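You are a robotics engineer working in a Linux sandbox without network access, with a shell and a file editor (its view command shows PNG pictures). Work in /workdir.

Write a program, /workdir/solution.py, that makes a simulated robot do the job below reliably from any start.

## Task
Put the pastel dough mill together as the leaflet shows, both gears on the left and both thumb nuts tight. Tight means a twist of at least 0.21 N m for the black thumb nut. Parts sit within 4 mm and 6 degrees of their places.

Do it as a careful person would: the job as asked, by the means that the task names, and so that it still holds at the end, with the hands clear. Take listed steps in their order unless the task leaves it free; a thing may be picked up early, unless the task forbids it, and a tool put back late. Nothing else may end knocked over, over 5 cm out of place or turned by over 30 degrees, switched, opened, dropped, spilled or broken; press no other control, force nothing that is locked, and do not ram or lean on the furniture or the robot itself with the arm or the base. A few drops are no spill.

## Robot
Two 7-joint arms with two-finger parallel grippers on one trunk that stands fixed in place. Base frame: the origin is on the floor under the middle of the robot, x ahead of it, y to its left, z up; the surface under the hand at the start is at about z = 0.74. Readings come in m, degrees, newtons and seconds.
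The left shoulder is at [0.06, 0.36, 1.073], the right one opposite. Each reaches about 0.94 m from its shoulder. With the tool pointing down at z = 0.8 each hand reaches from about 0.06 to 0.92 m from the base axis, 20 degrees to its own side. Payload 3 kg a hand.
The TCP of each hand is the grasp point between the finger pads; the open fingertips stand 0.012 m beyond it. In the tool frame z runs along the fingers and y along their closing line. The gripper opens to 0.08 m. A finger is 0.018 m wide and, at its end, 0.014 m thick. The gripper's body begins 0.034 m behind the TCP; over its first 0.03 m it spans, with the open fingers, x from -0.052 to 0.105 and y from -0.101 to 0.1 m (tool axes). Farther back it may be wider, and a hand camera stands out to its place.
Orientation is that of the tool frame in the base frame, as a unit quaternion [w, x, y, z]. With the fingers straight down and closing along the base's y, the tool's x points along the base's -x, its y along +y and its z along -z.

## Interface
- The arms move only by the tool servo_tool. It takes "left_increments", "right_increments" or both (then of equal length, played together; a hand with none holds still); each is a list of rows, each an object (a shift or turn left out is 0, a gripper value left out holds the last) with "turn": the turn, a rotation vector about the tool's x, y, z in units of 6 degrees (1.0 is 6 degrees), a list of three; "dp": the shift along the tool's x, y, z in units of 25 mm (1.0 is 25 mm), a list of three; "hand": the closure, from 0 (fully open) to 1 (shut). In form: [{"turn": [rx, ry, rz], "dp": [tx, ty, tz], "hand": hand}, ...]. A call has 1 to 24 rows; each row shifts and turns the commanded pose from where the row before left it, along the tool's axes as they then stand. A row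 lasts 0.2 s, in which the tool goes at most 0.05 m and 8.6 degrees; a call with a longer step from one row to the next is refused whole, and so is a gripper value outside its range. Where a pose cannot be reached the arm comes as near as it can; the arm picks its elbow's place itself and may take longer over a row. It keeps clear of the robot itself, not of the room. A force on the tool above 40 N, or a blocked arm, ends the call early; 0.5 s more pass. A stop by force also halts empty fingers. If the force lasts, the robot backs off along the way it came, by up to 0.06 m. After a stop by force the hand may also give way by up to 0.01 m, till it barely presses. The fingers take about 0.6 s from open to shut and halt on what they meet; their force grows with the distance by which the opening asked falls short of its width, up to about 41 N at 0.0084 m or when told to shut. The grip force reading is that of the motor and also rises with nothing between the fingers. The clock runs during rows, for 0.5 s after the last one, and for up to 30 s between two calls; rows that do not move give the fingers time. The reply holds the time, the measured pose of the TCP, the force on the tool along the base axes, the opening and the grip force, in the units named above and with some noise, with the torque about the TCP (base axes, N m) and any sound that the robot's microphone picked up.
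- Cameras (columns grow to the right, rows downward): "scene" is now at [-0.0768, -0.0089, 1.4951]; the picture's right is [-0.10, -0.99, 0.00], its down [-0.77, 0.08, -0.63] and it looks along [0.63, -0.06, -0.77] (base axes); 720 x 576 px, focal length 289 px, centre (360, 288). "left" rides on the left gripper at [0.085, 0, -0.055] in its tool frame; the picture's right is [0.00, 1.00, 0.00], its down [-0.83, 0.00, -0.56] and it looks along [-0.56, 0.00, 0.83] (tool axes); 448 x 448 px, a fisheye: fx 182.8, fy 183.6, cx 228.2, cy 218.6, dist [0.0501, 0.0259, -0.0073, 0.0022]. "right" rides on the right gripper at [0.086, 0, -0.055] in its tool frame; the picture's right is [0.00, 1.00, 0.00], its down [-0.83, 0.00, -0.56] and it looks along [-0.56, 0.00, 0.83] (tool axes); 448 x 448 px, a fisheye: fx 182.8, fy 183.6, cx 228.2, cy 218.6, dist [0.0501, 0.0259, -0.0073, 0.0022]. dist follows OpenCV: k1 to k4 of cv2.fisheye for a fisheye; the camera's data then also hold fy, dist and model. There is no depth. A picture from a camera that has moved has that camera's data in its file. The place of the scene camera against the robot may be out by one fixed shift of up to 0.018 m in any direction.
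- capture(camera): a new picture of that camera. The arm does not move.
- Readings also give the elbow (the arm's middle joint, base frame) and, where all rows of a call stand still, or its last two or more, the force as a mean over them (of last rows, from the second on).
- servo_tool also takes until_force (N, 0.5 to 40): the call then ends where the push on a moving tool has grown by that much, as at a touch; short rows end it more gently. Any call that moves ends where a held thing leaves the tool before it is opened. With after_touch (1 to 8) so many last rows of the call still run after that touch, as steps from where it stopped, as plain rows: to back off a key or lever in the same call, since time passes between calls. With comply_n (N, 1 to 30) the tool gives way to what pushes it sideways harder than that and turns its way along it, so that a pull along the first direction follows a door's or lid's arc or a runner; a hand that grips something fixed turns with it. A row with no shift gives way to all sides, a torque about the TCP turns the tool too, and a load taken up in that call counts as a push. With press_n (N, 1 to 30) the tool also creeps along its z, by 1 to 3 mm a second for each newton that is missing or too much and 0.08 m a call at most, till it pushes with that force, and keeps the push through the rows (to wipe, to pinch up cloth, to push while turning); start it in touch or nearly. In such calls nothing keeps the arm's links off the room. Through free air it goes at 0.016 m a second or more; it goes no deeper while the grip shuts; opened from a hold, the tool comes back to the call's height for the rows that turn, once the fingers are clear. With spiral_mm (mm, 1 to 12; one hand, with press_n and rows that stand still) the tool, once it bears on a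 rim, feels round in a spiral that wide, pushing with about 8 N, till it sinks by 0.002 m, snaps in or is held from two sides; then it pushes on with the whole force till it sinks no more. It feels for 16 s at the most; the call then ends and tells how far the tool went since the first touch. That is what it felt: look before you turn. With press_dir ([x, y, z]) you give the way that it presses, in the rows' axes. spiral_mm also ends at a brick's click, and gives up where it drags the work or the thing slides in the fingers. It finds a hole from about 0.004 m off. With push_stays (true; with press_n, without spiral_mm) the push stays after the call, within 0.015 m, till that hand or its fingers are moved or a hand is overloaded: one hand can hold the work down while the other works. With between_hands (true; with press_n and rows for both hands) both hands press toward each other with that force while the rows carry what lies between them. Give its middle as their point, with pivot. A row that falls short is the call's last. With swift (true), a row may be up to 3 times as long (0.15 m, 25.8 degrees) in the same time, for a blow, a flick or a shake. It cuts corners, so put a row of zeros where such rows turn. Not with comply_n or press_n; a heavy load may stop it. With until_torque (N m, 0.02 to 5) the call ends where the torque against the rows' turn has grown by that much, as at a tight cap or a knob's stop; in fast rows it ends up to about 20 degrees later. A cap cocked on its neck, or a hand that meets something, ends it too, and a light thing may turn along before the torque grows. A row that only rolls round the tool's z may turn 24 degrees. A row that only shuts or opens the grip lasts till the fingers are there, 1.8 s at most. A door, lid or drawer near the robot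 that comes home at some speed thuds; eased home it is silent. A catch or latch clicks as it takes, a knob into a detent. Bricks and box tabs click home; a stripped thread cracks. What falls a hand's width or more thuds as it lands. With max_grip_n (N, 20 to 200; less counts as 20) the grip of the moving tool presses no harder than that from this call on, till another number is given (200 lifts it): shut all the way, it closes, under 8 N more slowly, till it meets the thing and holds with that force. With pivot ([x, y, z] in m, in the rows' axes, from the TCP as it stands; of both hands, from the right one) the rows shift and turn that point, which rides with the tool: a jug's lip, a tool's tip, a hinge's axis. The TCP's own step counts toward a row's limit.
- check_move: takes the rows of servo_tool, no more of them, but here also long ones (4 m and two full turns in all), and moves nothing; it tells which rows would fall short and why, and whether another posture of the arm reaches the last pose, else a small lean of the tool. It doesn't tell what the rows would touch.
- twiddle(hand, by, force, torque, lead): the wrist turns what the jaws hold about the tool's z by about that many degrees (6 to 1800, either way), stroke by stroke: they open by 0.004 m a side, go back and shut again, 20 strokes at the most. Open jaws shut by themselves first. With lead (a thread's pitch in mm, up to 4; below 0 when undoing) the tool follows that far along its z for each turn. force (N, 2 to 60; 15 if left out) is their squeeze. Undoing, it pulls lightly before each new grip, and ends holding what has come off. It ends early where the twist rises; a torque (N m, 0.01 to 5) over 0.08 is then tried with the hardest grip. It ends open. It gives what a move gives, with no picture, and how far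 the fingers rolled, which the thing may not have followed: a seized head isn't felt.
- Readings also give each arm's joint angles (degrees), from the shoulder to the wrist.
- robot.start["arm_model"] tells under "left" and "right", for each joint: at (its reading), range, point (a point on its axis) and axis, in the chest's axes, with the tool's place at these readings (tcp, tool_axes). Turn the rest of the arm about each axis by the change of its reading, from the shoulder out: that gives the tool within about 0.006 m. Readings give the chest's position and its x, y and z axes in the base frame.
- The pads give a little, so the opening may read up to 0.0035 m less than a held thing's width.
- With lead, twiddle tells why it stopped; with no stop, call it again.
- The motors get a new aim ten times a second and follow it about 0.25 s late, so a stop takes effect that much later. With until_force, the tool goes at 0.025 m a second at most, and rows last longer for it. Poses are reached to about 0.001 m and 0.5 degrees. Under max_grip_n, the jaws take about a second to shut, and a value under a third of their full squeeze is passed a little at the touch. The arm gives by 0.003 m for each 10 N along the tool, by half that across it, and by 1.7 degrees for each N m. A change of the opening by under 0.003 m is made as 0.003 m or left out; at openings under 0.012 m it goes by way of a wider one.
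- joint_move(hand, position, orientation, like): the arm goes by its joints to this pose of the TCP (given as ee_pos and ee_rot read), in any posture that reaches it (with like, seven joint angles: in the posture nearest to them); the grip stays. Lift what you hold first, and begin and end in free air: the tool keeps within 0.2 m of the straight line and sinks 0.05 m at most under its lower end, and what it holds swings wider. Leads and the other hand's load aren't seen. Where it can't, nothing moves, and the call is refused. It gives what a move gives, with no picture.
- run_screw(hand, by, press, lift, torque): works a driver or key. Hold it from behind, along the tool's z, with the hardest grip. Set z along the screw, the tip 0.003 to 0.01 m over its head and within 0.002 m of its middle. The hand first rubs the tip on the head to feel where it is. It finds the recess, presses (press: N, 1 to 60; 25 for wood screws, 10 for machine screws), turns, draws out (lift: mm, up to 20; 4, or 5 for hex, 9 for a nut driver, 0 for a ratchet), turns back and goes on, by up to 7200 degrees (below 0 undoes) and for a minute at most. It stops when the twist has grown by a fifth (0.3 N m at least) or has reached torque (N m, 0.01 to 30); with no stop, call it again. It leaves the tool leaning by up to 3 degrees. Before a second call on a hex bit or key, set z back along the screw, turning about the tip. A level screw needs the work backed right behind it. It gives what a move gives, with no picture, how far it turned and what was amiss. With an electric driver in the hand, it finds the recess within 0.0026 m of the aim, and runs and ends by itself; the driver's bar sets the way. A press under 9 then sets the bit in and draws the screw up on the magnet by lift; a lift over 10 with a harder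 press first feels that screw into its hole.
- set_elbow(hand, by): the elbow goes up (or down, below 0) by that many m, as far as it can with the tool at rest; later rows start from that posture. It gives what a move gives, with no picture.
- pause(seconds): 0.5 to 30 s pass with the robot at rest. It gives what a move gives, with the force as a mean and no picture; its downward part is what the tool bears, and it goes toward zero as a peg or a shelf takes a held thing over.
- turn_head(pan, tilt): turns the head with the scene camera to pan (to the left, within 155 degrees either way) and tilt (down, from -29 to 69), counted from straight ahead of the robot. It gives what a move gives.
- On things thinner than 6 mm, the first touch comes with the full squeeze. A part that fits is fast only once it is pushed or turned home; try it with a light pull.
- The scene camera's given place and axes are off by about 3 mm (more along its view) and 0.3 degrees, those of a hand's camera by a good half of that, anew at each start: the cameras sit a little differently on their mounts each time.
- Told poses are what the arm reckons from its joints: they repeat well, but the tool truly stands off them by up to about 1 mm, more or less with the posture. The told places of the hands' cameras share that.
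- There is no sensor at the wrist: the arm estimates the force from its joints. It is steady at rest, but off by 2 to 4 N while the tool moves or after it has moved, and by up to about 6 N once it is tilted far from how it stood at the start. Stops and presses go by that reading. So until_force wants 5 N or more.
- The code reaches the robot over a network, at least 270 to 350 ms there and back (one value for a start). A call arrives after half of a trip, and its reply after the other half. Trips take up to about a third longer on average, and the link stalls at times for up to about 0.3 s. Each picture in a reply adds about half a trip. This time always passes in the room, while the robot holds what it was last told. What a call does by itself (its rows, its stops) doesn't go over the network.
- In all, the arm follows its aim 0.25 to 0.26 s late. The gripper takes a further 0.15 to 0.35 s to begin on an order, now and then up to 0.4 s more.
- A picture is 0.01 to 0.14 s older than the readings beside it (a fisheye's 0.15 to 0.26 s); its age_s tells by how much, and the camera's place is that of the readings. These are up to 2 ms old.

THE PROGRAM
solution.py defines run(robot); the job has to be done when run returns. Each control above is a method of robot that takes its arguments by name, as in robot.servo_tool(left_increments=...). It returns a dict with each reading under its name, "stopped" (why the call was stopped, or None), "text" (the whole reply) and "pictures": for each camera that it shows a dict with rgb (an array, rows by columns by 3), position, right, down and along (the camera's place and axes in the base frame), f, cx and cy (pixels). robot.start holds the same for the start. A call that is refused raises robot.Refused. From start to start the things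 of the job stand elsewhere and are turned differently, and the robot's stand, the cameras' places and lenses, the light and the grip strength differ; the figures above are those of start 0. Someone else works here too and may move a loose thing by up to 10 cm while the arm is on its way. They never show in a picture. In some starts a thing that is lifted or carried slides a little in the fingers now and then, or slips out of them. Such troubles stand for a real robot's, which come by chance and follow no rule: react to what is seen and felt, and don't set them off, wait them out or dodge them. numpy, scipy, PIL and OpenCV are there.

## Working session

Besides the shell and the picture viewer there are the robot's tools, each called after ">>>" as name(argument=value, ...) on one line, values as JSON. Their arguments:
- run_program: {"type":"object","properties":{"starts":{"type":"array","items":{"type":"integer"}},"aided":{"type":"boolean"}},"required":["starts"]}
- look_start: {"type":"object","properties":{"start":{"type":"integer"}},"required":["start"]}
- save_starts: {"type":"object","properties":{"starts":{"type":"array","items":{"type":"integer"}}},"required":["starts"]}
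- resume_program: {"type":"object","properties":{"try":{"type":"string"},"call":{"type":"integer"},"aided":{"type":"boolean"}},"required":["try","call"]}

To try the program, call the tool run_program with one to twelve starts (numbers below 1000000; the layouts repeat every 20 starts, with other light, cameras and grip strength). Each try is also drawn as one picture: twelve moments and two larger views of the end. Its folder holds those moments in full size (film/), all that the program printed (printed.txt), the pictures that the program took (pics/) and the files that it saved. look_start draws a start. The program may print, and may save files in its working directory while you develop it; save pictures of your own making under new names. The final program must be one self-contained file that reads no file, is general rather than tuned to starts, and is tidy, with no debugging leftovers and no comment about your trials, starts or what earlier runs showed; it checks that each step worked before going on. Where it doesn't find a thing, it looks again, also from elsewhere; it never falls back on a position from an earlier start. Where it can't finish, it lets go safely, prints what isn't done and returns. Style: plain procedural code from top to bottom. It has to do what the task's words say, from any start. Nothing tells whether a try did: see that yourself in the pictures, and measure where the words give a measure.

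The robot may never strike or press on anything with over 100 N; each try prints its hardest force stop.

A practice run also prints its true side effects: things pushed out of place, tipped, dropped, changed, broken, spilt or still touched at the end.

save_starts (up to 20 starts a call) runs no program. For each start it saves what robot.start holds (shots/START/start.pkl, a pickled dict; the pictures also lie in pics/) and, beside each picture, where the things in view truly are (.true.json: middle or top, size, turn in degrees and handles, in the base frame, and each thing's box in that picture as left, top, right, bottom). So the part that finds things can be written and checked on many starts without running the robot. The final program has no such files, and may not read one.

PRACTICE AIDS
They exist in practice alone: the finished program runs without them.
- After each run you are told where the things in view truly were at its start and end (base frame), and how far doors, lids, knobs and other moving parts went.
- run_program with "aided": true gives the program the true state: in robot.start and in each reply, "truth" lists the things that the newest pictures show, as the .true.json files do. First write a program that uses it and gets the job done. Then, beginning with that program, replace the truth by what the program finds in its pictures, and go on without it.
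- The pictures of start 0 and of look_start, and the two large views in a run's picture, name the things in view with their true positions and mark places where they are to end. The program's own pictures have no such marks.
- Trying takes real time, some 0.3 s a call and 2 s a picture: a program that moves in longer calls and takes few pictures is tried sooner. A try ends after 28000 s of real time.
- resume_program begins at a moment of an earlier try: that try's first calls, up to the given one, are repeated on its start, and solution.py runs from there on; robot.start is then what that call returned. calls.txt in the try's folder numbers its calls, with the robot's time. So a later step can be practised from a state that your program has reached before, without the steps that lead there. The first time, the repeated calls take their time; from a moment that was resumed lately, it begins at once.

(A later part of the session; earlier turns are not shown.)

```bash
cd /workdir && cat src/c_*.py src/e_*.py
```

```text
# ---------------------------------------------------------------- matching shapes to pictures

LOOSE = (20, 20, 20, 20, 20, 20)
LEVEL = (20, 20, 0.5, 0.02, 0.02, 20)
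FLAT = (20, 20, 0.05, 0.02, 0.02, 20)


def edge_points(view, kind, T):
    """The edge points of a shape in a view: places, pixels, normals, and pixels per mm along the normals."""
    eye = camera(view)[:3, 3]
    stride = max(1.5 * norm(eye - carry(T, middle(kind))) / view['lens']['f'], len(creases(kind)) / 1500, 1)
    points, ways = outline(kind, carry(inv(T), eye), round(stride))
    points, ways = carry(T, points), ways @ T[:3, :3].T
    pixels, distance = project(view, points)
    seen = distance < lookup(view['free'], pixels) + 1
    points, ways, pixels = points[seen], ways[seen], pixels[seen]
    slopes = (project(view, points[:, None] + 0.1 * np.eye(3))[0] - pixels[:, None]) * 10
    along = np.einsum('nk,nkd->nd', ways, slopes)
    normals = along[:, ::-1] * (-1, 1) / (norm(along)[:, None] + 1e-9)
    return points, pixels, normals, np.einsum('nkd,nd->nk', slopes, normals)


def edge_profiles(view, pixels, normals, reach):
    """Steps along the normals, and at each step how steep an edge of the picture lies there and just where."""
    steps = np.arange(-reach - 0.75, reach + 0.76, 0.25)
    profile = np.zeros((len(pixels), len(steps), 3), np.float32)
    for aside in (-0.7, 0.7) if len(pixels) else ():
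        at = (pixels + aside * normals[:, ::-1] * (-1, 1))[:, None] + steps[:, None] * normals[:, None]
        profile += cv2.remap(view['rgb'], at.astype(np.float32), None, cv2.INTER_CUBIC) / 2
    slope = norm(profile[:, 4:] - profile[:, :-4])
    before, here, after = slope[:, :-2], slope[:, 1:-1], slope[:, 2:]
    between = np.clip(0.5 * (before - after) / np.minimum(before + after - 2 * here, -1e-6), -1, 1)
    return here * ((here >= before) & (here > after)), steps[3:-3] + 0.25 * between


def clarity(slope):
    return np.clip((slope - 2.5) / 7, 0, 1)


def nearest_edges(view, pixels, normals, reach):
    """How far along each normal the picture has an edge, and how clear that edge is, from 0 to 1."""
    slopes, offsets = edge_profiles(view, pixels, normals, reach)
    best = np.arange(len(pixels)), (np.sqrt(slopes) * np.exp(-0.5 * (offsets / (0.6 * reach)) ** 2)).argmax(1)
    return offsets[best], clarity(slopes[best])


def pixel_rates(points, slopes, about):
    """How far edge points move in the picture for each mm along and each degree about the axes of a pose."""
    return np.c_[slopes @ about[:3, :3], np.radians(np.cross(points - about[:3, 3], slopes) @ about[:3, :3])]


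def nudged(T, step, about):
    return about @ shift(*step[:3]) @ turn(step[3:6]) @ inv(about) @ T


def sweep(kind, T, views, spans, about=None):
    """Tries all small moves within spans, along and about the axes of about, and takes the one that meets most edges."""
    about = shift(*carry(T, middle(kind))) if about is None else about
    moves = np.array(list(product(*[np.linspace(-span, span, 15) if span else [0] for span in spans])), np.float32)
    merit = -norm(moves / (np.array(spans) + 1e-9))
    for view in views:
        points, pixels, normals, slopes = (a[::1 + len(a) // 300] for a in edge_points(view, kind, T))
        if len(points) > 10:
            offsets = moves @ pixel_rates(points, slopes, about).T.astype(np.float32)
            reach = min(np.ceil(np.abs(offsets).max()) + 2, 30)
            edges = np.sqrt(np.clip(edge_profiles(view, pixels, normals, reach)[0] - 2.5, 0, 25) / 25)
            edges = cv2.filter2D(edges, -1, np.exp(-np.linspace(-2, 2, 17) ** 2 * 150 / (50 + reach ** 2))[None])
            columns = np.clip((offsets + reach) * 4 + 0.5, 0, edges.shape[1] - 1).astype(np.int32)
            merit = merit + np.minimum(edges, 1)[np.arange(len(points)), columns].sum(1)
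    return nudged(T, moves[merit.argmax()].astype(float), about)


def fit(kind, T, views, spread, reaches=(3, 2, 1.5, 1.5), about=None, mounts=False):
    """Moves a shape till its edges lie on those in the views. spread tells how far it may shift along and turn
    about the axes of the pose about. With mounts, the cameras' seats on the hands are corrected too."""
    about = shift(*carry(T, middle(kind))) if about is None else about
    firmness = 1 / np.r_[spread, [2, 2, 2, 0.3, 0.3, 0.3] * 2] ** 2
    moved = np.zeros(18)
    for reach in reaches:
        matrix, pull = np.diag(firmness), -firmness * moved
        for view in views:
            points, pixels, normals, slopes = edge_points(view, kind, T)
            offset, clear = nearest_edges(view, pixels, normals, reach)
            seat = -pixel_rates(points, slopes, camera(view)) * mounts
            rates = np.c_[pixel_rates(points, slopes, about), seat * (view['hand'] == 'left'), seat * (view['hand'] == 'right')]
            weighted = rates.T * clear / (1 + (offset / (0.3 * reach)) ** 2)
            matrix, pull = matrix + weighted @ rates, pull + weighted @ offset
        step = np.linalg.solve(matrix, pull)
        moved += step
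        T = nudged(T, step, about)
        for hand, k in (('left', 6), ('right', 12)) if mounts else ():
            S.mount[hand] = S.mount[hand] @ shift(*step[k:k + 3]) @ turn(step[k + 3:k + 6])
    return T


def grades(kind, T, views):
    """How well a shape at T matches the views, each from 0 to 1: its colours, its edges, the edges seen on it."""
    sums = np.zeros((4, 2))
    for view in views:
        depth, colours = render(view, seen_solids(kind), T)
        x, y, w, h = cv2.boundingRect((depth < view['free']).astype(np.uint8))
        if w < 2 or h < 2:
            continue
        corner = np.maximum((x - 5, y - 5), 0)
        window = np.s_[corner[1]:y + h + 5, corner[0]:x + w + 5]
        depth, colours, free, maps = depth[window], colours[window], view['free'][window], view['colours'][window]
        for colour in np.unique(colours[depth < free]):
            mask = ((depth < free) & (colours == colour)).astype(np.uint8)
            rim = (grow(mask, 4) > grow(mask, 1)) & (depth == FAR) & (free > grow(depth * mask, 4))
            for k, values in enumerate((maps[..., colour][mask > 0], maps[..., colour][rim])):
                sums[k] += np.array([np.nansum(values), np.sum(values >= 0)]) * (0.1 if colour == STEEL else 1)
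        _, pixels, normals, _ = edge_points(view, kind, T)
        offset, clear = nearest_edges(view, pixels, normals, 1.5)
        sums[2] += np.sum(clear * np.exp(-(offset / 0.8) ** 2)), len(pixels)
        drawn = np.zeros(depth.shape, np.uint8)
        drawn[tuple(lookup(np.dstack(np.indices(depth.shape)), pixels - corner).T)] = 1
        slope = np.hypot(*[norm(cv2.Sobel(view['rgb'][window], -1, i, 1 - i)) / 8 for i in (0, 1)])
        slope = np.clip(slope - 2.5, 0, 12) * grow((depth < free).astype(np.uint8), 1)
        sums[3] += np.sum(slope * cv2.dilate(drawn, np.ones((3, 3)))), np.sum(slope)
    on, around, edges, explained = sums[:, 0] / (sums[:, 1] + (20, 5, 10, 200))
    return np.array([on - around, edges, explained])


def grade(kind, T, views):
    return grades(kind, T, views) @ (0.4, 0.45, 0.15)


@lru_cache(None)
def marks(kind):
    """Some points just under the surface of a shape for each of its colours, the most telling colour first."""
    if kind == 'leaflet':
        foot = np.r_[np.linspace(-204, 204, 16), [-204, 204] * 4][:, None] * X
        return {PALE: foot + 5 * Y, BARE: np.r_[foot[:16] + (0, -10, 8), foot[16:] * 1.09]}
    found = {}
    for colour, axis, lo, hi in sorted(seen_solids(kind), key=lambda solid: solid[0]):
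        inset = np.minimum((hi - lo) * 0.3, 2)
        found.setdefault(colour, []).append(skin((colour, axis, lo + inset, hi - inset), 3))
    chosen = {}
    for colour, groups in found.items():
        points = np.vstack(groups)
        gaps, chosen[colour] = norm(points - points.mean(0)), []
        for _ in range(48 // len(found)):
            chosen[colour].append(points[gaps.argmax()])
            gaps = np.minimum(gaps, norm(points - chosen[colour][-1]))
    return {colour: np.array(points) for colour, points in chosen.items()}


def resting(kind, T):
    """The pose T moved up or down till the shape stands on the table."""
    return shift(z=-carry(T, cloud(kind, 4.0))[:, 2].min()) @ T


@lru_cache(None)
def ways_to_lie(kind, fallen):
    """The poses in which a thing can lie, apart from its yaw and its place on the table."""
    on_end, on_side, on_head = turn(90 * Y), turn(90 * X), turn(180 * Y)
    turns = {'bottom bearing': [on_end, on_side, on_head], 'spacer block': [on_end, on_side],
             'top bearing': [on_end, on_side, turn(125 * Y), turn(100 * X), on_head], 'thumb nut': [on_side, on_head],
             'flour pan': [on_end, on_side, on_head]}.get(kind, []) * fallen
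    if kind == 'leaflet':
        return [shift(z=5) @ turn(61 * X)]
    return [resting(kind, T) for T in [turn(-4.3 * (kind == 'hand wheel roller') * Y)] + turns]


def ways_to_be_propped(kind, fallen):
    """The poses in which a long part can lie on its rest, or with one end or one side on something."""
    if kind not in ROLLERS + ('top plate',):
        return []
    tilts = [7 * Y, 14 * X] if kind == 'top plate' else [7 * Y, -11 * Y, 16 * Y, -20 * Y]
    return [shift(z=14 if kind == 'top plate' else 40)] + [resting(kind, turn(tilt)) for tilt in tilts * fallen]


def colour_merit(kind, views, poses):
    """For an array of poses, how well the colours in the views agree with a shape there."""
    groups = marks(kind)
    points = np.vstack(list(groups.values()))
    placed = points @ np.swapaxes(poses[..., :3, :3], -1, -2) + poses[..., None, :3, 3]
    seen = agreement(views, placed, np.repeat(list(groups), len(points) // len(groups)))
    return seen.reshape(seen.shape[:-1] + (len(groups), -1)).mean(-1).prod(-1)


def climb(kind, views, T, size):
    """Slides and turns a shape to where its colours agree best."""
    for step in (12, 8, 6, 4, 4, 3, 2, 2, 1, 1)[3 * (size < 100):]:
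        centre = shift(*carry(T, middle(kind)))
        turned = [centre @ turn(yaw * step * 60 / size * Z) @ inv(centre) @ T for yaw in (0, -1, 1, -2, 2)]
        poses = np.array([shift(x * step, y * step) @ A for x, y, A in product((0, -1, 1), (0, -1, 1), turned)])
        T = poses[colour_merit(kind, views, poses).argmax()]
    return T


def guesses(kind, views, spots, fallen, count):
    """The likeliest poses of a thing by its colours alone. spots are places on which it may lie."""
    colour, anchor = next((c, (p.min(0) + p.max(0)) / 2) for c, p in marks(kind).items())
    size = extent(kind)
    yaws = {'frame': np.arange(-24, 25, 4), 'leaflet': np.arange(-130, -49, 5), 'thumb nut': np.arange(0, 180, 20)}
    yaws = yaws.get(kind, np.arange(0, 360, 6 if size > 100 else 20))
    found = []
    for lying in ways_to_lie(kind, fallen) + ways_to_be_propped(kind, fallen):
        lying = shift(*-carry(lying, anchor)[:2]) @ lying
        likely = agreement(views, spots + carry(lying, anchor), colour)
        if kind == 'leaflet':
            likely *= agreement(views, spots - 20 * X, BARE) > 0.5
        places = spots[likely > max(0.35, 0.5 * likely.max())]
        if not len(places):
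            continue
        places = places[np.random.default_rng(0).permutation(len(places))[:1000 if kind == 'frame' else 250]]
        poses = np.array([shift(*place) for place in places])[:, None] @ [turn(yaw * Z) @ lying for yaw in yaws]
        poses, kept = poses.reshape(-1, 4, 4), []
        for T in poses[np.argsort(-colour_merit(kind, views, poses))[:200]]:
            if len(kept) < count and all(apart(kind, T, other) > 0.15 * size for other in kept):
                kept.append(T)
        found += [climb(kind, views, T, size) for T in kept]
    merits = [colour_merit(kind, views, T) for T in found]
    return [T for T, merit in zip(found, merits) if merit > 0.7 * max(merits)]


def alike(kind):
    """The turns of a shape that leave it as it was."""
    if kind == 'thumb nut':
        return [turn(yaw * Z) for yaw in range(0, 360, 15)]
    if kind in ('frame', 'leaflet') + ROLLERS:
        return [np.eye(4)]
    turns = [np.eye(4), turn(180 * Z)]
    return turns + [T @ shift(z=42) @ turn(180 * X) for T in turns if kind == 'spacer block']


def apart(kind, A, B):
    """How far the points of a shape at pose A lie from their like at pose B."""
    points = np.vstack(list(marks(kind).values()))
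    if kind in ROLLERS:
        points = points * X
    return min(norm(carry(A @ T, points) - carry(B, points)).max() for T in alike(kind))


def settle(kind, T, views):
    """Fits a shape that lies on something level, from up to some mm off."""
    T = sweep(kind, T, views, (9, 9, 0, 0, 0, min(20, 1200 / extent(kind))))
    return fit(kind, T, views, FLAT)


def best_match(kind, poses, views):
    """The grade and the pose of the best fit that starts from one of these poses."""
    if not poses:
        return 0, None
    T = max([settle(kind, T, views) for T in poses], key=lambda T: grade(kind, T, views))
    if kind == 'frame':
        return grade(kind, T, views), T
    level = fit(kind, T, views, LEVEL, (1.5, 1.5))
    tipped = fit(kind, T, views, LOOSE, (4, 3, 2, 2, 1.5, 1.5))
    if grade(kind, tipped, views) > grade(kind, level, views) + (0 if kind in ROLLERS else 0.05):
        level = tipped
    return grade(kind, level, views), level


# ---------------------------------------------------------------- moving the arms

SIDE = {'left': 1, 'right': -1}
OTHER = {'left': 'right', 'right': 'left'}
MAP_CORNER, MAP_CELL, MAP_SIZE = np.array([0.0, -900.0]), 1.5, (800, 1200)
MOST_STRAIN = 5


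class Setback(Exception):
    """A step did not go as planned."""


def tool(hand):
    T = shift(*(np.array(S.read[hand + '_ee_pos']) * 1000 - TABLE))
    T[:3, :3] = Rotation.from_quat(np.roll(S.read[hand + '_ee_rot'], -1)).as_matrix()
    return T


def opening(hand):
    return S.read[hand + '_width'] * 1000


def call(name, **arguments):
    """Calls one of the robot's controls, keeps its readings and notices when the held part is gone."""
    try:
        reply = getattr(S.robot, name)(**arguments)
    except S.robot.Refused as refusal:
        raise Setback('a call was refused: %s' % refusal)
    S.read.update(reply)
    part = S.held
    if part and ('left the tool' in (reply.get('stopped') or '') or opening(part.hand) < part.width - 5):
        part.pose, S.held, S.mishap = tool(part.hand) @ part.grip, None, True
        S.missing.append(part)
        raise Setback('the %s slipped out of the fingers' % part.kind)
    return reply


def look(hand):
    return make_view(hand, call('capture', camera=hand)['pictures'][hand], opening(hand))


def set_opening(hand, width):
    """Opens or shuts the fingers. Tells whether that went without a stop."""
    return not call('servo_tool', **{hand + '_increments': [{'hand': float(np.clip(1 - width / 80, 0, 1))}]})['stopped']


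def rows_through(poses):
    steps = [inv(A) @ B for A, B in zip(poses, poses[1:])]
    return [{'dp': (T[:3, 3] / 25).tolist(), 'turn': (turn_of(T) / 6).tolist()} for T in steps]


def line(A, B, stride, swing):
    """Poses from A to B, at most stride mm and swing degrees apart."""
    way, spin = B[:3, 3] - A[:3, 3], turn_of(inv(A) @ B)
    count = max(1, int(np.ceil(max(norm(way) / stride, norm(spin) / swing))))
    return [shift(*way * k / count) @ A @ turn(spin * k / count) for k in range(1, count + 1)]


def follow(hand, poses, **options):
    """Takes the hand through the poses. Tells whether it got to the last one."""
    poses = [tool(hand)] + poses
    for k in range(0, len(poses) - 1, 24):
        stopped = call('servo_tool', **{hand + '_increments': rows_through(poses[k:k + 25])}, **options)['stopped']
        miss = inv(poses[k:k + 25][-1]) @ tool(hand)
        if stopped or norm(miss[:3, 3]) > 10 or norm(turn_of(miss)) > 3:
            return False
    return True


def ease(hand, goal, stride=5.0):
    """Moves straight and slowly, and stops at a touch. Tells whether the hand got there."""
    return follow(hand, line(tool(hand), goal, stride, 2), until_force=9)


def map_cells(points):
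    cells = np.clip((points[..., :2] - MAP_CORNER) / MAP_CELL, 0, np.array(MAP_SIZE) - 1).astype(np.int32)
    return cells[..., 0], cells[..., 1]


def height_map(things, margin):
    """The height of the highest thing within margin of each place on the table."""
    heights = np.zeros(MAP_SIZE, np.float32)
    for thing in things:
        points = carry(thing.pose, cloud(thing.kind, 2.0))
        np.maximum.at(heights, map_cells(points), points[:, 2] + 12 * (thing.kind == 'leaflet'))
    return grow(heights, max(1, round(margin / MAP_CELL)))


def headroom(heights, points):
    return (points[:, 2] - heights[map_cells(points)]).min()


@lru_cache(None)
def hand_points(width):
    return np.vstack([skin(solid, 4) for solid in fingers(width)] + [skin(solid, 6) for solid in PALM + WRIST[:3]]
                     + [skin(solid, 12) for solid in WRIST[3:]])


@lru_cache(None)
def joint_points():
    return skin(WRIST_JOINT, 20)


def arm_points(hand, T, width):
    """Points all over the hand at pose T and on the wrist joint behind it, which stands toward the shoulder."""
    back = np.r_[(60, 360 * SIDE[hand]) - T[:2, 3], 0] @ T[:3, :3]
    joint = T @ turn(np.degrees(np.arctan2(back[1], back[0])) * Z)
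    return np.vstack([carry(T, hand_points(round(width))), carry(joint, joint_points())])


def polar(hand, T):
    """A tool pose as distance and bearing from the shoulder, roll from the middle of the wrist's range, height, lean."""
    x, y = T[:2, 3] - (60, 360 * SIDE[hand])
    bearing = np.degrees(np.arctan2(y, x))
    axis = np.array([T[1, 2], -T[0, 2], 0])
    lean = axis / (norm(axis) + 1e-12) * angle(-Z, T[:3, 2])
    level = turn(-lean) @ T
    roll = np.degrees(np.arctan2(-level[1, 0], -level[0, 0])) - bearing + 45 * SIDE[hand]
    return np.r_[np.hypot(x, y), bearing, (roll + 180) % 360 - 180, T[2, 3], lean[:2]]


def from_polar(hand, radius, bearing, roll, z, lean_x=0.0, lean_y=0.0):
    x, y = radius * np.cos(np.radians(bearing)), radius * np.sin(np.radians(bearing))
    yaw = bearing + roll - 45 * SIDE[hand]
    return shift(60 + x, 360 * SIDE[hand] + y, z) @ turn((lean_x, lean_y, 0)) @ turn(yaw * Z) @ DOWN


def strain(hand, T):
    """How awkward a tool pose is for an arm: too far out, too close in, too far across the body, too near the end
    of the wrist's roll, or like one on the way to which the arm was held up."""
    radius, bearing, roll = polar(hand, T @ shift(z=-207))[:3]
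    excess = np.array([(radius - 690) / 40, (400 - radius) / 45, (-bearing * SIDE[hand] - 55) / 10, (abs(roll) - 120) / 16])
    barred = any(arm == hand and norm(B[:2, 3] - T[:2, 3]) < 90 and np.trace(B[:3, :3].T @ T[:3, :3]) > 2.5
                 for arm, B in S.barred)
    return np.sum(np.maximum(excess, 0) ** 2) + MOST_STRAIN * barred


def arc(hand, A, B, stride, swing):
    """Poses from A to B that swing round the shoulder and keep the wrist within its range."""
    a, b = polar(hand, A), polar(hand, B)
    d = b - a
    length = norm(np.r_[d[0], np.radians(d[1]) * max(a[0], b[0]), d[3]])
    count = max(1, int(np.ceil(max(length / stride, np.hypot(d[1] + d[2], norm(d[4:])) / swing))))
    return [from_polar(hand, *(a + d * k / count)) for k in range(1, count + 1)]


def paced(poses, stride, swing):
    """Rows along a finely divided path, which speed up and slow down gently and let the arm come to rest."""
    fine = [poses[0]] + [T for A, B in zip(poses, poses[1:]) for T in line(A, B, 1.5, 0.5)]
    work = np.cumsum([0] + [max(norm(B[:3, 3] - A[:3, 3]) / stride, norm(turn_of(inv(A) @ B)) / swing)
                            for A, B in zip(fine, fine[1:])])
    pace = np.ones(int(np.ceil(work[-1])) + 1)
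    pace[[0, -1]] = 0.5
    marks = np.searchsorted(work, np.cumsum(pace) / pace.sum() * work[-1] - 1e-9)
    return [fine[min(k, len(fine) - 1)] for k in marks] + [fine[-1]] * 3


def travel(hand, goal):
    """Takes the hand and what it holds over everything on the way, to a pose or to a safe height above it."""
    load = S.held if S.held and S.held.hand == hand else None
    heights = np.maximum(height_map(S.things, 14), 0 if load else 70)
    path = [tool(hand)] + arc(hand, tool(hand), goal, 10, 5)
    need = []
    for T in path:
        points = arm_points(hand, T, opening(hand))
        if load:
            points = np.vstack([points, carry(T @ load.grip, cloud(load.kind, 4.0))])
        need.append(max(T[2, 3] + 16 - headroom(heights, points), 0 if load else T[2, 3]))
    order = np.arange(len(need))
    need = np.minimum(np.maximum.accumulate(need), np.maximum.accumulate(need[::-1])[::-1])
    need[0] = max(need[0], path[0][2, 3])
    need = (need - 14 * np.maximum(np.abs(order - order[:, None]) - 1, 0)).max(1)
    route = [path[0]] + [shift(z=z - T[2, 3]) @ T for z, T in zip(need, path)]
    if not follow(hand, paced(route, *((22, 6) if load else (38, 7.8)))):
        S.barred.append((hand, goal))
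        raise Setback('the %s arm was held up on its way' % hand)


def within_reach(hand, poses):
    """Whether the arm can go through these poses in turn."""
    poses = [tool(hand)] + poses
    path = poses[:1] + [T for A, B in zip(poses, poses[1:]) for T in arc(hand, A, B, 250, 70)]
    try:
        return 'every row is in reach' in S.robot.check_move(**{hand + '_increments': rows_through(path)})['text']
    except S.robot.Refused:
        return False


def park(hand):
    goal = shift(400, 620 * SIDE[hand], 350) @ DOWN
    if norm(tool(hand)[:3, 3] - goal[:3, 3]) > 30:
        travel(hand, goal)


def look_from(hand, T):
    park(OTHER[hand])
    travel(hand, T)
    return look(hand)
```

```bash
cd /workdir && cat src/f_*.py src/g_*.py
```

```text
# ---------------------------------------------------------------- keeping track of things

STOCK = ['top plate', 'hand wheel roller', 'plain roller', 'roller rest', 'flour pan'] + [
    kind for kind in ('thumb nut', 'top bearing', 'bottom bearing', 'spacer block') for _ in range(2)]
FIXTURES = ('frame', 'leaflet', 'plate rest', 'roller rest')
LOOKOUTS = (('left', 420, 300), ('left', 680, 300), ('left', 680, 0),
            ('right', 680, -300), ('right', 420, -300), ('right', 420, 0))


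def new_thing(kind, pose=None):
    return SimpleNamespace(kind=kind, pose=pose, seated=False)


def without(things, thing):
    return [other for other in things if other is not thing]


def gap(thing, other):
    a, b = (carry(each.pose, cloud(each.kind, 12.0))[:, :2] for each in (thing, other))
    return norm(a[:, None] - b).min()


def pass_mark(kind):
    return {'frame': 0.56, 'thumb nut': 0.5, 'top bearing': 0.5, 'bottom bearing': 0.5}.get(kind, 0.42)


def survey(yaw):
    """Views of the whole table."""
    return [look_from(hand, shift(x, y, 310) @ turn(-yaw * SIDE[hand] * Z) @ DOWN) for hand, x, y in LOOKOUTS]


def look_round(place, height):
    """Views of a place from three sides."""
    above = shift(*place[:2], height) @ DOWN
    hand = min(SIDE, key=lambda hand: abs(polar(hand, above)[0] - 540))
    radius, bearing = polar(hand, above)[:2]
    rolls = np.array([110, 0, -110]) * np.copysign(1, polar(hand, tool(hand))[2])
    return [look_from(hand, from_polar(hand, np.clip(radius, 400, 720), bearing, roll, height)) for roll in rolls]


def table_spots():
    spots = grid((600, 0), (500, 800), 4)
    return spots[on_table(spots, 12)]


def find_leaflet(views):
    """Gives how well the best guess for the leaflet behind the frame agrees with the views, and that guess."""
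    views, spots = among(views, [S.frame]), table_spots()
    poses = guesses('leaflet', views, spots[spots[:, 0] > S.frame.pose[0, 3]], False, 3)
    return max([(0, None)] + [(colour_merit('leaflet', views, T), T) for T in poses], key=lambda guess: guess[0])


def find_workplace():
    """Finds the table, the frame and the leaflet, and checks the hand cameras against the frame. Gives the views."""
    views, frame = [], S.frame
    for yaw in (0, 70):
        views += survey(yaw)
        S.table = find_table(views)
        near = [blank_surroundings(view) for view in views]
        mark, frame.pose = best_match('frame', guesses('frame', near, grid((550, 0), 220, 5), False, 3), near)
        merit, leaflet = find_leaflet(views) if mark > pass_mark('frame') else (0, None)
        if merit > 0.8:
            break
    if mark <= pass_mark('frame'):
        raise Setback('the frame is nowhere to be seen')
    S.things = [frame] + [new_thing('leaflet', leaflet)] * bool(merit > 0.5)
    for hand in ('right', 'left'):
        for x, y, z, yaw in ((-30, 0, 230, 0), (0, 10, 190, -100), (10, -20, 210, 60)):
            views.append(look_from(hand, frame.pose @ shift(x, y * SIDE[hand], z) @ turn(yaw * SIDE[hand] * Z) @ DOWN))
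    frame.pose = fit('frame', frame.pose, views, FLAT, (8, 6, 4, 3, 2))
    frame.pose = fit('frame', frame.pose, views, FLAT, (8, 6, 4, 3, 2, 2, 1.5, 1.5, 1.5), mounts=True)
    return views


def in_sight(thing, views):
    points = carry(thing.pose, np.vstack(list(marks(thing.kind).values())))
    sights = [(view['free'], *project(view, points)) for view in views]
    return any(np.mean(distance < np.minimum(lookup(free, pixels), 330)) > 0.8 for free, pixels, distance in sights)


def lose(thing):
    S.things = without(S.things, thing)
    S.missing.append(thing)


def recheck(views, target=None):
    """Fits the target and the loose things in sight anew. Those that are no longer there go missing."""
    all_there = True
    for thing in S.things:
        if thing.seated or thing.kind in FIXTURES or not (thing is target or in_sight(thing, views)):
            continue
        between = among(views, without(S.things, thing))
        if thing is target or in_sight(thing, between):
            mark, pose = best_match(thing.kind, [thing.pose], between)
            if mark > pass_mark(thing.kind):
                thing.pose = pose
            else:
                lose(thing)
                all_there = False
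    return all_there


def search(views):
    """Looks for the missing things in these views."""
    views = among([blank_surroundings(view) for view in views], S.things)
    spots = table_spots()
    spots = spots[height_map([thing for thing in S.things if thing.kind == 'leaflet'], 8)[map_cells(spots)] == 0]
    if S.mishap:
        tops = spots + height_map(S.things, 0)[map_cells(spots)][:, None] * Z
        spots = np.vstack([spots, tops[tops[:, 2] > 0]])
    for thing in sorted(S.missing, key=lambda thing: STOCK.index(thing.kind)):
        poses = guesses(thing.kind, views, spots, S.mishap, 3) + [thing.pose] * (thing.pose is not None)
        mark, pose = best_match(thing.kind, poses, views)
        if mark > pass_mark(thing.kind):
            found = [new_thing(thing.kind, pose)]
            if thing.kind == 'top plate' and abs(pose[2, 3] - 14) < 2:
                S.things = [other for other in S.things if other.kind != 'plate rest']
                found.append(new_thing('plate rest', shift(z=-14) @ pose))
            S.missing, S.things, views = without(S.missing, thing), S.things + found, among(views, found)


def take_stock():
    """Looks for the missing things: round where they were last, then all over the table."""
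    for thing in S.missing:
        if thing.pose is not None and any(thing is other for other in S.missing):
            views = look_round(carry(thing.pose, middle(thing.kind)), 190)
            recheck(views)
            search(views)
    for yaw in (70, 0):
        if any(thing.kind not in FIXTURES for thing in S.missing):
            views = survey(yaw)
            recheck(views)
            search(views)


# ---------------------------------------------------------------- choosing a grasp

# For each part: its width in the fingers, heights of the grasp over its foot, shifts toward the hand's camera.
FITTING_HOLDS = {
    'flour pan': (56, (20,), (14, 20, 26)),
    'bottom bearing': (21, (19,), (0,)),
    'spacer block': (21, (37,), (0,)),
    'top bearing': (14, (38, 40.5), (0,)),
    'plain roller': (40, (0, 4), range(-26, 51, 8)),
    'hand wheel roller': (40, (0, 4), range(-26, 51, 8)),
    'top plate': (58, (5, 14), (0, -10, 10, -20, 20)),
    'thumb nut': (31, (23,), (0,)),
}
BLOCKS = ('bottom bearing', 'spacer block', 'top bearing')


def suits(kind, grasp, width):
    """Whether the hand, at this pose in a part's frame, meets the part with its pads alone."""
    points = carry(inv(grasp), cloud(kind, 2.0))
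    return not inside(PALM + WRIST, points - 3 * Z).any() and not inside(fingers(width + 2), points - 1.5 * Z).any()


@lru_cache(None)
def fitting_holds(kind):
    """Grasps from above with which a part can go into the frame: (cost, tool pose in the part's frame, width)."""
    width, heights, shifts = FITTING_HOLDS[kind]
    leans = (0,) if kind == 'thumb nut' else (0, -8, 8, -16, 16, -24, 24)
    yaws = range(0, 360, 30 if kind == 'top bearing' else 180)
    holds = [(abs(lean) / 8 + abs(x) / 20 + (z - heights[0]) / 6 + (yaw % 180 > 0),
              shift(z=z) @ turn(yaw * Z) @ DOWN @ shift(x) @ turn(lean * Y), width)
             for z, x, lean, yaw in product(heights, shifts, leans, yaws)]
    return [hold for hold in holds if suits(kind, *hold[1:])]


def pinches(kind):
    """Where the fingers can close on a part: (cost, a pose in the part's frame with y along their line, width)."""
    centre = shift(z={'top bearing': 11, 'thumb nut': 18.5}.get(kind, middle(kind)[2]))
    if kind in BLOCKS:
        found = [(0, centre, 21), (1, centre @ turn(90 * Z), 36), (1, centre @ turn(90 * X), 2 * middle(kind)[2])]
        stem = [(2, shift(z=34) @ turn(yaw * Z), 14) for yaw in range(0, 180, 30)]
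        return found[:2] + stem if kind == 'top bearing' else found
    reach = {'top plate': 80, 'thumb nut': 0}.get(kind, 40)
    found = [(abs(x) / 20, shift(x) @ centre, FITTING_HOLDS[kind][0]) for x in range(-reach, reach + 1, 20)]
    if kind == 'flour pan':
        found += [(4, shift(54.2 * s, 0, 15) @ turn(90 * Z), 1.5) for s in (-1, 1)]
        found += [(4, shift(0, 22 * s, 11) @ turn(90 * X), 22) for s in (-1, 1)]
    return found


@lru_cache(None)
def moving_holds(kind):
    """Grasps from all sides, for standing a part up or for taking it to a better place."""
    leans = range(-32, 33, 8) if kind in ROLLERS + ('top plate',) else range(0, 360, 8)
    holds = []
    for (cost, pinch, width), flip, lean, back in product(pinches(kind), (0, 180), leans, (0, 4, 8, 11)):
        grasp = pinch @ turn(flip * Z) @ DOWN @ turn(lean * Y) @ shift(z=-back)
        for cost_down, _ in ways_down(kind, inv(grasp))[:1] if suits(kind, grasp, width) else ():
            holds.append((cost + cost_down + back / 8, grasp, width))
    return holds


def stances(part):
    """Poses that all describe the part as it lies, each with a cost."""
    T = part.pose
    if part.kind in ROLLERS:
        level = T @ turn(-np.degrees(np.arctan2(T[2, 1], T[2, 2])) * X)
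        return [(abs(roll) / 12, level @ turn(roll * X)) for roll in (0, -8, 8, -16, 16, -24, 24)]
    if part.kind == 'thumb nut' and abs(T[2, 2]) < 0.95:
        T = T @ turn(np.degrees(np.arctan2(T[2, 1], T[2, 0])) * Z)
        return [(0, T), (0, T @ turn(180 * Z))]
    return [(0, T @ A) for A in alike(part.kind)]


def way_in(T):
    """The way back from a grasp: as nearly straight up as the fingers allow."""
    way = Z - T[2, 1] * T[:3, 1]
    return way / norm(way)


def can_grasp(heights, hand, T, width):
    return all(headroom(heights, arm_points(hand, shift(*back * way_in(T)) @ T, width)) > 1.2 for back in (0, 20, 50))


def drop_at(heights, hand, T, width):
    """How far above the pose T the hand has to let go."""
    return max(0, 2 - headroom(heights, arm_points(hand, T, width + 8)))


def ways_down(kind, grip):
    """The poses in which a part so held can be let go on the table, with their costs. Upright costs least."""
    found = []
    turns = alike(kind)[::6] if kind == 'thumb nut' else alike(kind)
    for lying, A, tip in product(ways_to_lie(kind, True), turns, (0, -6, 6, -12, 12)):
        pose = lying @ A @ inv(grip) @ turn(tip * Y) @ grip
        if (pose @ inv(grip))[2, 2] < -0.55:
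            pose = resting(kind, pose)
            if carry(pose @ inv(grip), hand_points(50))[:, 2].min() > 1:
                found.append((10 * (1 - lying[2, 2]) + abs(tip) / 6, pose))
    return sorted(found, key=lambda way: way[0])


def spun(T, centre, yaw):
    return nudged(T, yaw * np.eye(6)[5], shift(*centre))


def grasps(part, holds, skew=0):
    """The grasps among holds that an arm could make on the part as it lies. With a skew, the fingers come down
    that many degrees off square, and turn the part as they shut."""
    found, places = [], {hand: tool(hand)[:2, 3] for hand in SIDE}
    for (stance_cost, pose), (cost, grasp, width) in product(stances(part), holds):
        T = pose @ grasp
        if T[2, 2] < -0.55 and abs(T[2, 1]) < 0.5:
            T = spun(T, T[:3, 3], skew)
            for hand, effort in ((hand, strain(hand, T)) for hand in SIDE):
                cost_there = effort + norm(places[hand] - T[:2, 3]) / 1500 + 3 * (1 + T[2, 2])
                found += [SimpleNamespace(cost=cost + stance_cost + cost_there, hand=hand, pose=pose, skew=skew,
                                          grasp=inv(pose) @ T if skew else grasp, width=width, then=[])] * bool(effort < MOST_STRAIN)
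    return found


def first_workable(part, plans):
    """The cheapest plan that leaves the hand room round the part and that the arm can carry out."""
    tight, wide = (height_map(without(S.things, part), margin) for margin in (3, 9))
    roomy = []
    for plan in sorted(plans, key=lambda plan: plan.cost):
        T = plan.pose @ plan.grasp
        for heights, play, cost in ((wide, 10, 0), (tight, 8, 1.5), (tight, 4, 3))[:2 if plan.skew else 3]:
            if len(roomy) < 60 and can_grasp(heights, plan.hand, T, min(80, plan.width + 2 * play)):
                plan.opening, plan.cost = min(80, plan.width + 2 * play), plan.cost + cost
                roomy.append(plan)
                break
    for plan in sorted(roomy, key=lambda plan: plan.cost)[:20]:
        T = plan.pose @ plan.grasp
        park(OTHER[plan.hand])
        if within_reach(plan.hand, [shift(z=150) @ T, T, shift(z=150) @ T] + plan.then):
            return plan
    return None


def plan_fitting(part, step):
    """A grasp with which the part can go straight to its seat."""
    tight, wide = (height_map(without(S.things, part), margin) for margin in (2, 6))
    drops, plans = {}, []
    for plan in grasps(part, fitting_holds(part.kind)):
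        T, key = S.frame.pose @ step.seat @ shift(z=step.thread) @ plan.grasp, (plan.hand, id(plan.grasp))
        if key not in drops:
            drops[key] = [drop_at(heights, plan.hand, T, plan.width) for heights in (tight, wide)]
        drop, wary_drop = drops[key]
        if drop < step.slack - 1 and strain(plan.hand, T) < MOST_STRAIN:
            plan.cost += strain(plan.hand, T) + 2 * (wary_drop > step.slack)
            plan.then = [shift(z=max(drop, 190 - T[2, 3])) @ T, shift(z=drop) @ T]
            plans.append(plan)
    return first_workable(part, plans)


def plan_moving(part):
    """A grasp with which the part can be set down elsewhere, as nearly upright as may be."""
    for skew in (0, 12, -12) if extent(part.kind) > 100 else (0, 12, -12, 24, -24):
        plan = first_workable(part, grasps(part, moving_holds(part.kind), skew))
        if plan:
            return plan
    return None
```

```bash
cd /workdir && cat src/h_*.py src/i_*.py dev/log.py dev/ed.py
```

```text
# ---------------------------------------------------------------- handling the parts

NUT_TORQUE = 0.3
PROBES = [(0, 0), (0, 0), (1.2, 0), (-1.2, 0), (0, 1), (0, -1), (2.4, 0), (-2.4, 0),
          (1.2, 1.2), (-1.2, -1.2), (1.2, -1.2), (-1.2, 1.2), (3.6, 0), (-3.6, 0)]


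def pick_up(part, plan):
    """Looks at the part from close by, once more just before the hand goes down, and takes it."""
    hand, part.pose = plan.hand, plan.pose
    T = part.pose @ plan.grasp
    camera_side = np.r_[(T @ shift(85, 0, -55) - T)[:2, 3], 0]
    first = shift(*-0.8 * camera_side) @ T
    views = [look_from(hand, first if strain(hand, first) < MOST_STRAIN else shift(*0.6 * camera_side) @ T)]
    set_opening(hand, plan.opening)
    views.append(look_from(hand, shift(*80 * way_in(T)) @ T))
    if not recheck(views, part):
        raise Setback('not everything lies where it was seen')
    T = part.pose @ plan.grasp
    if not can_grasp(height_map(without(S.things, part), 2), hand, T, plan.opening):
        raise Setback('the hand has no room at the %s' % part.kind)
    for back, stride in ((50, 5), (12, 5), (4, 4), (0, 2)):
        if not ease(hand, shift(*back * way_in(T)) @ T, stride):
            lose(part)
            raise Setback('the hand touched something on its way to the %s' % part.kind)
    shut = set_opening(hand, 0)
    views = among([look(hand)], without(S.things, part))
    T = views[0]['tool']
    squared = spun(part.pose, T[:3, 3], plan.skew)
    centred = T @ shift(y=-carry(inv(T) @ squared, plan.grasp[:3, 3])[1]) @ inv(T) @ squared
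    pose = fit(part.kind, centred, views, (0.01, 0.5, 1, 0.01, 0.01, 3), about=T)
    if not shut or abs(opening(hand) - plan.width) > 4 or grade(part.kind, pose, views) < 0.25:
        lose(part)
        raise Setback('the fingers did not get the %s as planned' % part.kind)
    part.hand, part.width, part.grip = hand, opening(hand), inv(T) @ pose
    S.things, S.held = without(S.things, part), part


def check_grip(view):
    """Brings the grip up to date where the held part has slid down or turned between the pads."""
    part, views, T = S.held, among([view], S.things), view['tool']
    about = T @ turn(np.degrees(np.arctan2(-T[2, 0], -T[2, 2])) * Y)
    slid = sweep(part.kind, T @ part.grip, views, (0, 0, 7, 0, 0, 0), about)
    slid = fit(part.kind, slid, views, (0.01, 0.3, 3, 0.01, 0.01, 1), about=about)
    turned = sweep(part.kind, slid, views, (7, 0, 7, 0, min(28, 2100 / extent(part.kind)), 0), about)
    turned = fit(part.kind, turned, views, (3, 0.3, 3, 0.1, 5, 1), about=about)
    marks = [grade(part.kind, pose, views) for pose in (T @ part.grip, slid, turned)]
    best = np.argmax(marks - np.array([0, 0.03, 0.12]))
    part.grip = inv(T) @ (T @ part.grip, slid, turned)[best]
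    if best == 2 and extent(part.kind) < 100:
        raise Setback('the %s has turned in the fingers' % part.kind)


def let_go(pose):
    """Opens the fingers a little; the part is then expected at this pose."""
    part, S.held = S.held, None
    part.pose = pose
    S.things.append(part)
    set_opening(part.hand, part.width + 8)


def set_aside():
    """Sets the held part down on a free spot, upright if it can, and turned so that it is easy to take again."""
    part, hand = S.held, S.held.hand
    spots = grid((600, 0), (400, 600), 20)
    spots = spots[on_table(spots, 50 + extent(part.kind) / 2)]
    near, far, room = (height_map(S.things, margin) for margin in (8, 30, 135))
    spots = spots[near[map_cells(spots)] == 0]
    costs = 4.0 * (room[map_cells(spots)] > 0) + 4 * (room[map_cells(spots)] > 47)
    costs += np.abs(norm(spots[:, :2] - tool(hand)[:2, 3]) - 100) / 50
    costs += np.abs(norm(spots[:, :2] - (60, 360 * SIDE[hand])) - 560) / 100
    for _, lying in ways_down(part.kind, part.grip)[:4]:
        lying, options = shift(*-carry(lying, middle(part.kind))[:2]) @ lying, []
        for k, yaw in product(np.argsort(costs)[:400], range(0, 360, 30)):
            pose = shift(*spots[k]) @ turn(yaw * Z) @ lying
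            T = pose @ inv(part.grip)
            if (len(options) < 80 and strain(hand, T) < 2 and not far[map_cells(carry(pose, cloud(part.kind, 4.0)))].any()
                    and headroom(near, arm_points(hand, T, part.width + 8)) > 0.5):
                askew = angle(pose[:3, 0], -Y) if part.kind in ROLLERS else abs(abs(polar(hand, T)[2]) - 45)
                options.append((costs[k] + strain(hand, T) + askew / 22, pose, T))
        for _, pose, T in sorted(options, key=lambda option: option[0])[:12]:
            if within_reach(hand, [shift(z=100) @ T, T]):
                travel(hand, T)
                ease(hand, shift(z=5) @ T) and ease(hand, shift(z=-2) @ T, 1.5)
                return let_go(resting(part.kind, tool(hand) @ part.grip))
    raise Setback('there is no free spot for the %s' % part.kind)


def aim_at_seat(step, views):
    """Takes a new view of the frame and the held part, and gives the pose of the seat as the camera sees it."""
    part = S.held
    view = look(part.hand)
    check_grip(view)
    seated = [thing for thing in S.things if thing.seated]
    views += among([view], seated + [new_thing(part.kind, view['tool'] @ part.grip)])
    frame = fit('frame', S.frame.pose, views[-2:], (2, 2, 1, 0.1, 0.1, 0.5), about=S.frame.pose @ step.seat)
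    return frame @ step.seat


def lower_into(step):
    """Lowers the held part into its seat, feeling for the way in if it meets a rim. Gives the pose of the seat."""
    part, hand, views = S.held, S.held.hand, []
    heights = height_map(S.things, 2)
    travel(hand, S.frame.pose @ step.seat @ inv(part.grip))
    for probe in [None] + PROBES:
        seat = aim_at_seat(step, views)
        goal = seat @ shift(z=step.thread) @ inv(part.grip)
        drop = drop_at(heights, hand, S.frame.pose @ step.seat @ inv(seat) @ goal, part.width)
        askew = norm(part.grip[:2, 2]) > 0.06 or norm(part.grip[:2, 3]) > 2.5 or part.grip[2, 3] > 29
        if drop > step.slack or (askew and part.kind == 'thumb nut'):
            raise Setback('the %s has slid too far in the fingers' % part.kind)
        if probe is None:
            if not (ease(hand, shift(z=tool(hand)[2, 3] - goal[2, 3]) @ goal) and ease(hand, shift(z=step.entry + 10) @ goal)):
                raise Setback('the %s touched something above its seat' % part.kind)
            continue
        goal = shift(*seat[:3, :3] @ np.r_[probe, 0]) @ goal
        end = drop or -4
        stages = [(step.entry + 6, 5), (step.entry + 3, 3), (max(step.entry - 6, end), 1)]
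        stages += [(end + 8, 5), (end, 2)] if step.entry - 6 > end else []
        all(ease(hand, shift(z=height) @ goal, stride) for height, stride in stages)
        if tool(hand)[2, 3] - goal[2, 3] < step.slack:
            return seat
        follow(hand, line(tool(hand), shift(z=goal[2, 3] + step.entry + 10 - tool(hand)[2, 3]) @ tool(hand), 6, 2))
    raise Setback('the %s does not go into its seat' % part.kind)


def tighten(nut, seat):
    """Turns a nut down on its stud till it is tight, taking it afresh after each spell of turning."""
    hand = nut.hand
    for _ in range(6):
        tight = call('twiddle', hand=hand, by=1800, force=15, torque=NUT_TORQUE, lead=1.25)['stopped']
        radius, bearing, roll = polar(hand, shift(*seat[:3, 3]) @ shift(*-tool(hand)[:3, 3]) @ tool(hand))[:3]
        ease(hand, from_polar(hand, radius, bearing, roll, 164))
        views = among([look(hand)], without(S.things, nut))
        pose = sweep(nut.kind, seat @ shift(z=3.5), views, (0, 0, 7, 0, 0, 0))
        nut.pose = fit(nut.kind, pose, views, (0.05, 0.05, 3, 0.1, 0.1, 0.1))
        if grade(nut.kind, nut.pose, views) < 0.3:
            lose(nut)
            S.mishap = True
            raise Setback('the thumb nut has left its stud')
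        if 'torque asked for' in (tight or ''):
            return
    raise Setback('the thumb nut does not come tight')


def check_seat(part, seat):
    """Looks at a part from two sides to see that it sits in its seat."""
    radius, bearing, roll = polar(part.hand, tool(part.hand))[:3]
    rolls = np.clip(roll, -95, 95) + np.array([50, -50]) * np.copysign(1, roll)
    views = [look_from(part.hand, from_polar(part.hand, radius, bearing, roll, 170)) for roll in rolls]
    views = among(views, without(S.things, part))
    pose = fit(part.kind, seat, views, (3, 3, 3, 1, 1, 2))
    if grade(part.kind, pose, views) < (0.3 if part.kind in ROLLERS else 0.42) or apart(part.kind, pose, seat) > 4:
        lose(part)
        S.mishap = True
        raise Setback('the %s is not in its seat' % part.kind)
    part.pose, part.seated = seat, True


def fit_part(step):
    """One go at a step. Tells whether it is done; if not, the part has been set down in a better way."""
    seat = S.frame.pose @ step.seat
    parts = [thing for thing in S.things if thing.kind == step.kind and not thing.seated]
    parts.sort(key=lambda part: norm(part.pose[:3, 3] - seat[:3, 3]))
    for part in parts:
        if apart(part.kind, part.pose, seat @ shift(z=step.thread / 2)) < 4 + step.thread / 2:
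            part.hand = min(SIDE, key=lambda hand: abs(polar(hand, seat @ DOWN)[0] - 540))
            above = from_polar(part.hand, *polar(part.hand, seat @ DOWN)[:2], 0, 164)
            look_from(part.hand, above)
            set_opening(part.hand, 48)
            if step.thread and not ease(part.hand, above):
                raise Setback('the hand touched something on its way to the thumb nut')
        else:
            plan = plan_fitting(part, step)
            if not plan:
                continue
            pick_up(part, plan)
            seat = lower_into(step)
            let_go(seat @ shift(z=step.thread))
        if step.thread:
            tighten(part, seat)
        check_seat(part, S.frame.pose @ step.seat)
        return True
    loose = [thing for thing in S.things if not thing.seated and thing.kind not in FIXTURES + (step.kind,)]
    in_the_way = [thing for part in parts for thing in loose if gap(part, thing) < 90]
    for part in parts + sorted(in_the_way, key=lambda thing: -carry(thing.pose, cloud(thing.kind, 4.0))[:, 2].max()):
        plan = plan_moving(part)
        if plan:
            pick_up(part, plan)
            set_aside()
            return False
    for part in parts:
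        lose(part)
    raise Setback('no %s can be got hold of' % step.kind)


def recover():
    """Frees the hands after a setback and finds out where things are."""
    if S.held:
        set_aside()
    for hand in SIDE:
        if tool(hand)[2, 3] < 200:
            set_opening(hand, min(80, opening(hand) + 8))
            follow(hand, line(tool(hand), shift(z=200 - tool(hand)[2, 3]) @ tool(hand), 20, 2))
    take_stock()


# ---------------------------------------------------------------- the job

def step(kind, x, y, z, yaw, entry, slack, thread=0.0):
    """A part's seat in the frame, how high above it the way gets narrow, how high above it the part may be let go,
    and how far it has to be screwed down."""
    return SimpleNamespace(kind=kind, seat=shift(x, y, z) @ turn(yaw * Z), entry=entry, slack=slack, thread=thread)


STEPS = [
    step('flour pan', 0, 0, 8, -90, 3, 2),
    step('bottom bearing', 0, 75, 40, 0, 88, 73),
    step('bottom bearing', 0, -75, 40, 0, 88, 73),
    step('hand wheel roller', 0, 0, 62, -90, 7, 4),
    step('spacer block', 0, 75, 62, 0, 66, 51),
    step('spacer block', 0, -75, 62, 0, 66, 51),
    step('plain roller', 0, 0, 104, -90, 7, 4),
    step('top bearing', 0, 75, 104, 0, 24, 9),
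    step('top bearing', 0, -75, 104, 0, 24, 9),
    step('top plate', 0, 0, 128, -90, 19, 3),
    step('thumb nut', -22, 75, 136, 0, 0, 3.5, 7.5),
    step('thumb nut', 22, -75, 136, 0, 0, 3.5, 7.5),
]


def do_step(step):
    """Has several goes at a step. Tells whether it is done."""
    shaken, S.barred = bool(S.missing), []
    for _ in range(12):
        try:
            if shaken:
                recover()
            shaken = False
            if fit_part(step):
                return True
        except Setback as setback:
            print('%.0f s: %s' % (S.read['clock'], setback))
            shaken = True
    return False


def run(robot):
    S.robot, S.read, S.held, S.mishap = robot, dict(robot.start), None, False
    S.frame, S.things, S.missing, S.barred = new_thing('frame'), [], [new_thing(kind) for kind in STOCK], []
    S.rays, S.table_tone, S.mount = {}, {}, {hand: np.eye(4) for hand in SIDE}
    S.camera_to_tool = {hand: inv(told_pose(robot.start['pictures'][hand])) @ tool(hand) for hand in SIDE}
    to_do = list(STEPS)
    try:
        search(find_workplace())
        while to_do and do_step(to_do[0]):
            to_do.pop(0)
        if S.held:
            set_aside()
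        for hand in SIDE:
            park(hand)
    except Setback as setback:
        print('Setback:', setback)
    print('Not done: ' + ', '.join(step.kind for step in to_do) if to_do else 'The mill is together.')


# ---- development only: logs every reply
import pickle as _pk, time as _tm
_run = run
def run(robot):
    f = open('log.pkl', 'wb')
    def strip(r):
        r = dict(r); r['pictures'] = {c: {k: v for k, v in p.items() if k != 'rgb'} for c, p in (r.get('pictures') or {}).items()}
        return r
    _pk.dump(('start', {}, strip(robot.start)), f)
    class W:
        start = robot.start; Refused = robot.Refused
        def __getattr__(s, n):
            def g(**kw):
                try: r = getattr(robot, n)(**kw)
                except robot.Refused as e:
                    _pk.dump((n, kw, str(e)), f); f.flush(); raise
                _pk.dump((n, kw, strip(r)), f); f.flush(); return r
            return g
    t0, c0 = _tm.time(), _tm.process_time()
    try: _run(W())
    finally: print('real %.0f cpu %.0f' % (_tm.time() - t0, _tm.process_time() - c0))
import glob,os
F={os.path.basename(p)[0]:p for p in glob.glob('/workdir/src/*.py')}
def sub(f,a,b):
    p=F[f]; s=open(p).read(); assert s.count(a)==1,(f,a,s.count(a)); open(p,'w').write(s.replace(a,b))
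def between(f,a,b,new):
    p=F[f]; s=open(p).read(); i=s.index(a); j=s.index(b,i) if b else len(s); open(p,'w').write(s[:i]+new+s[j:])
```

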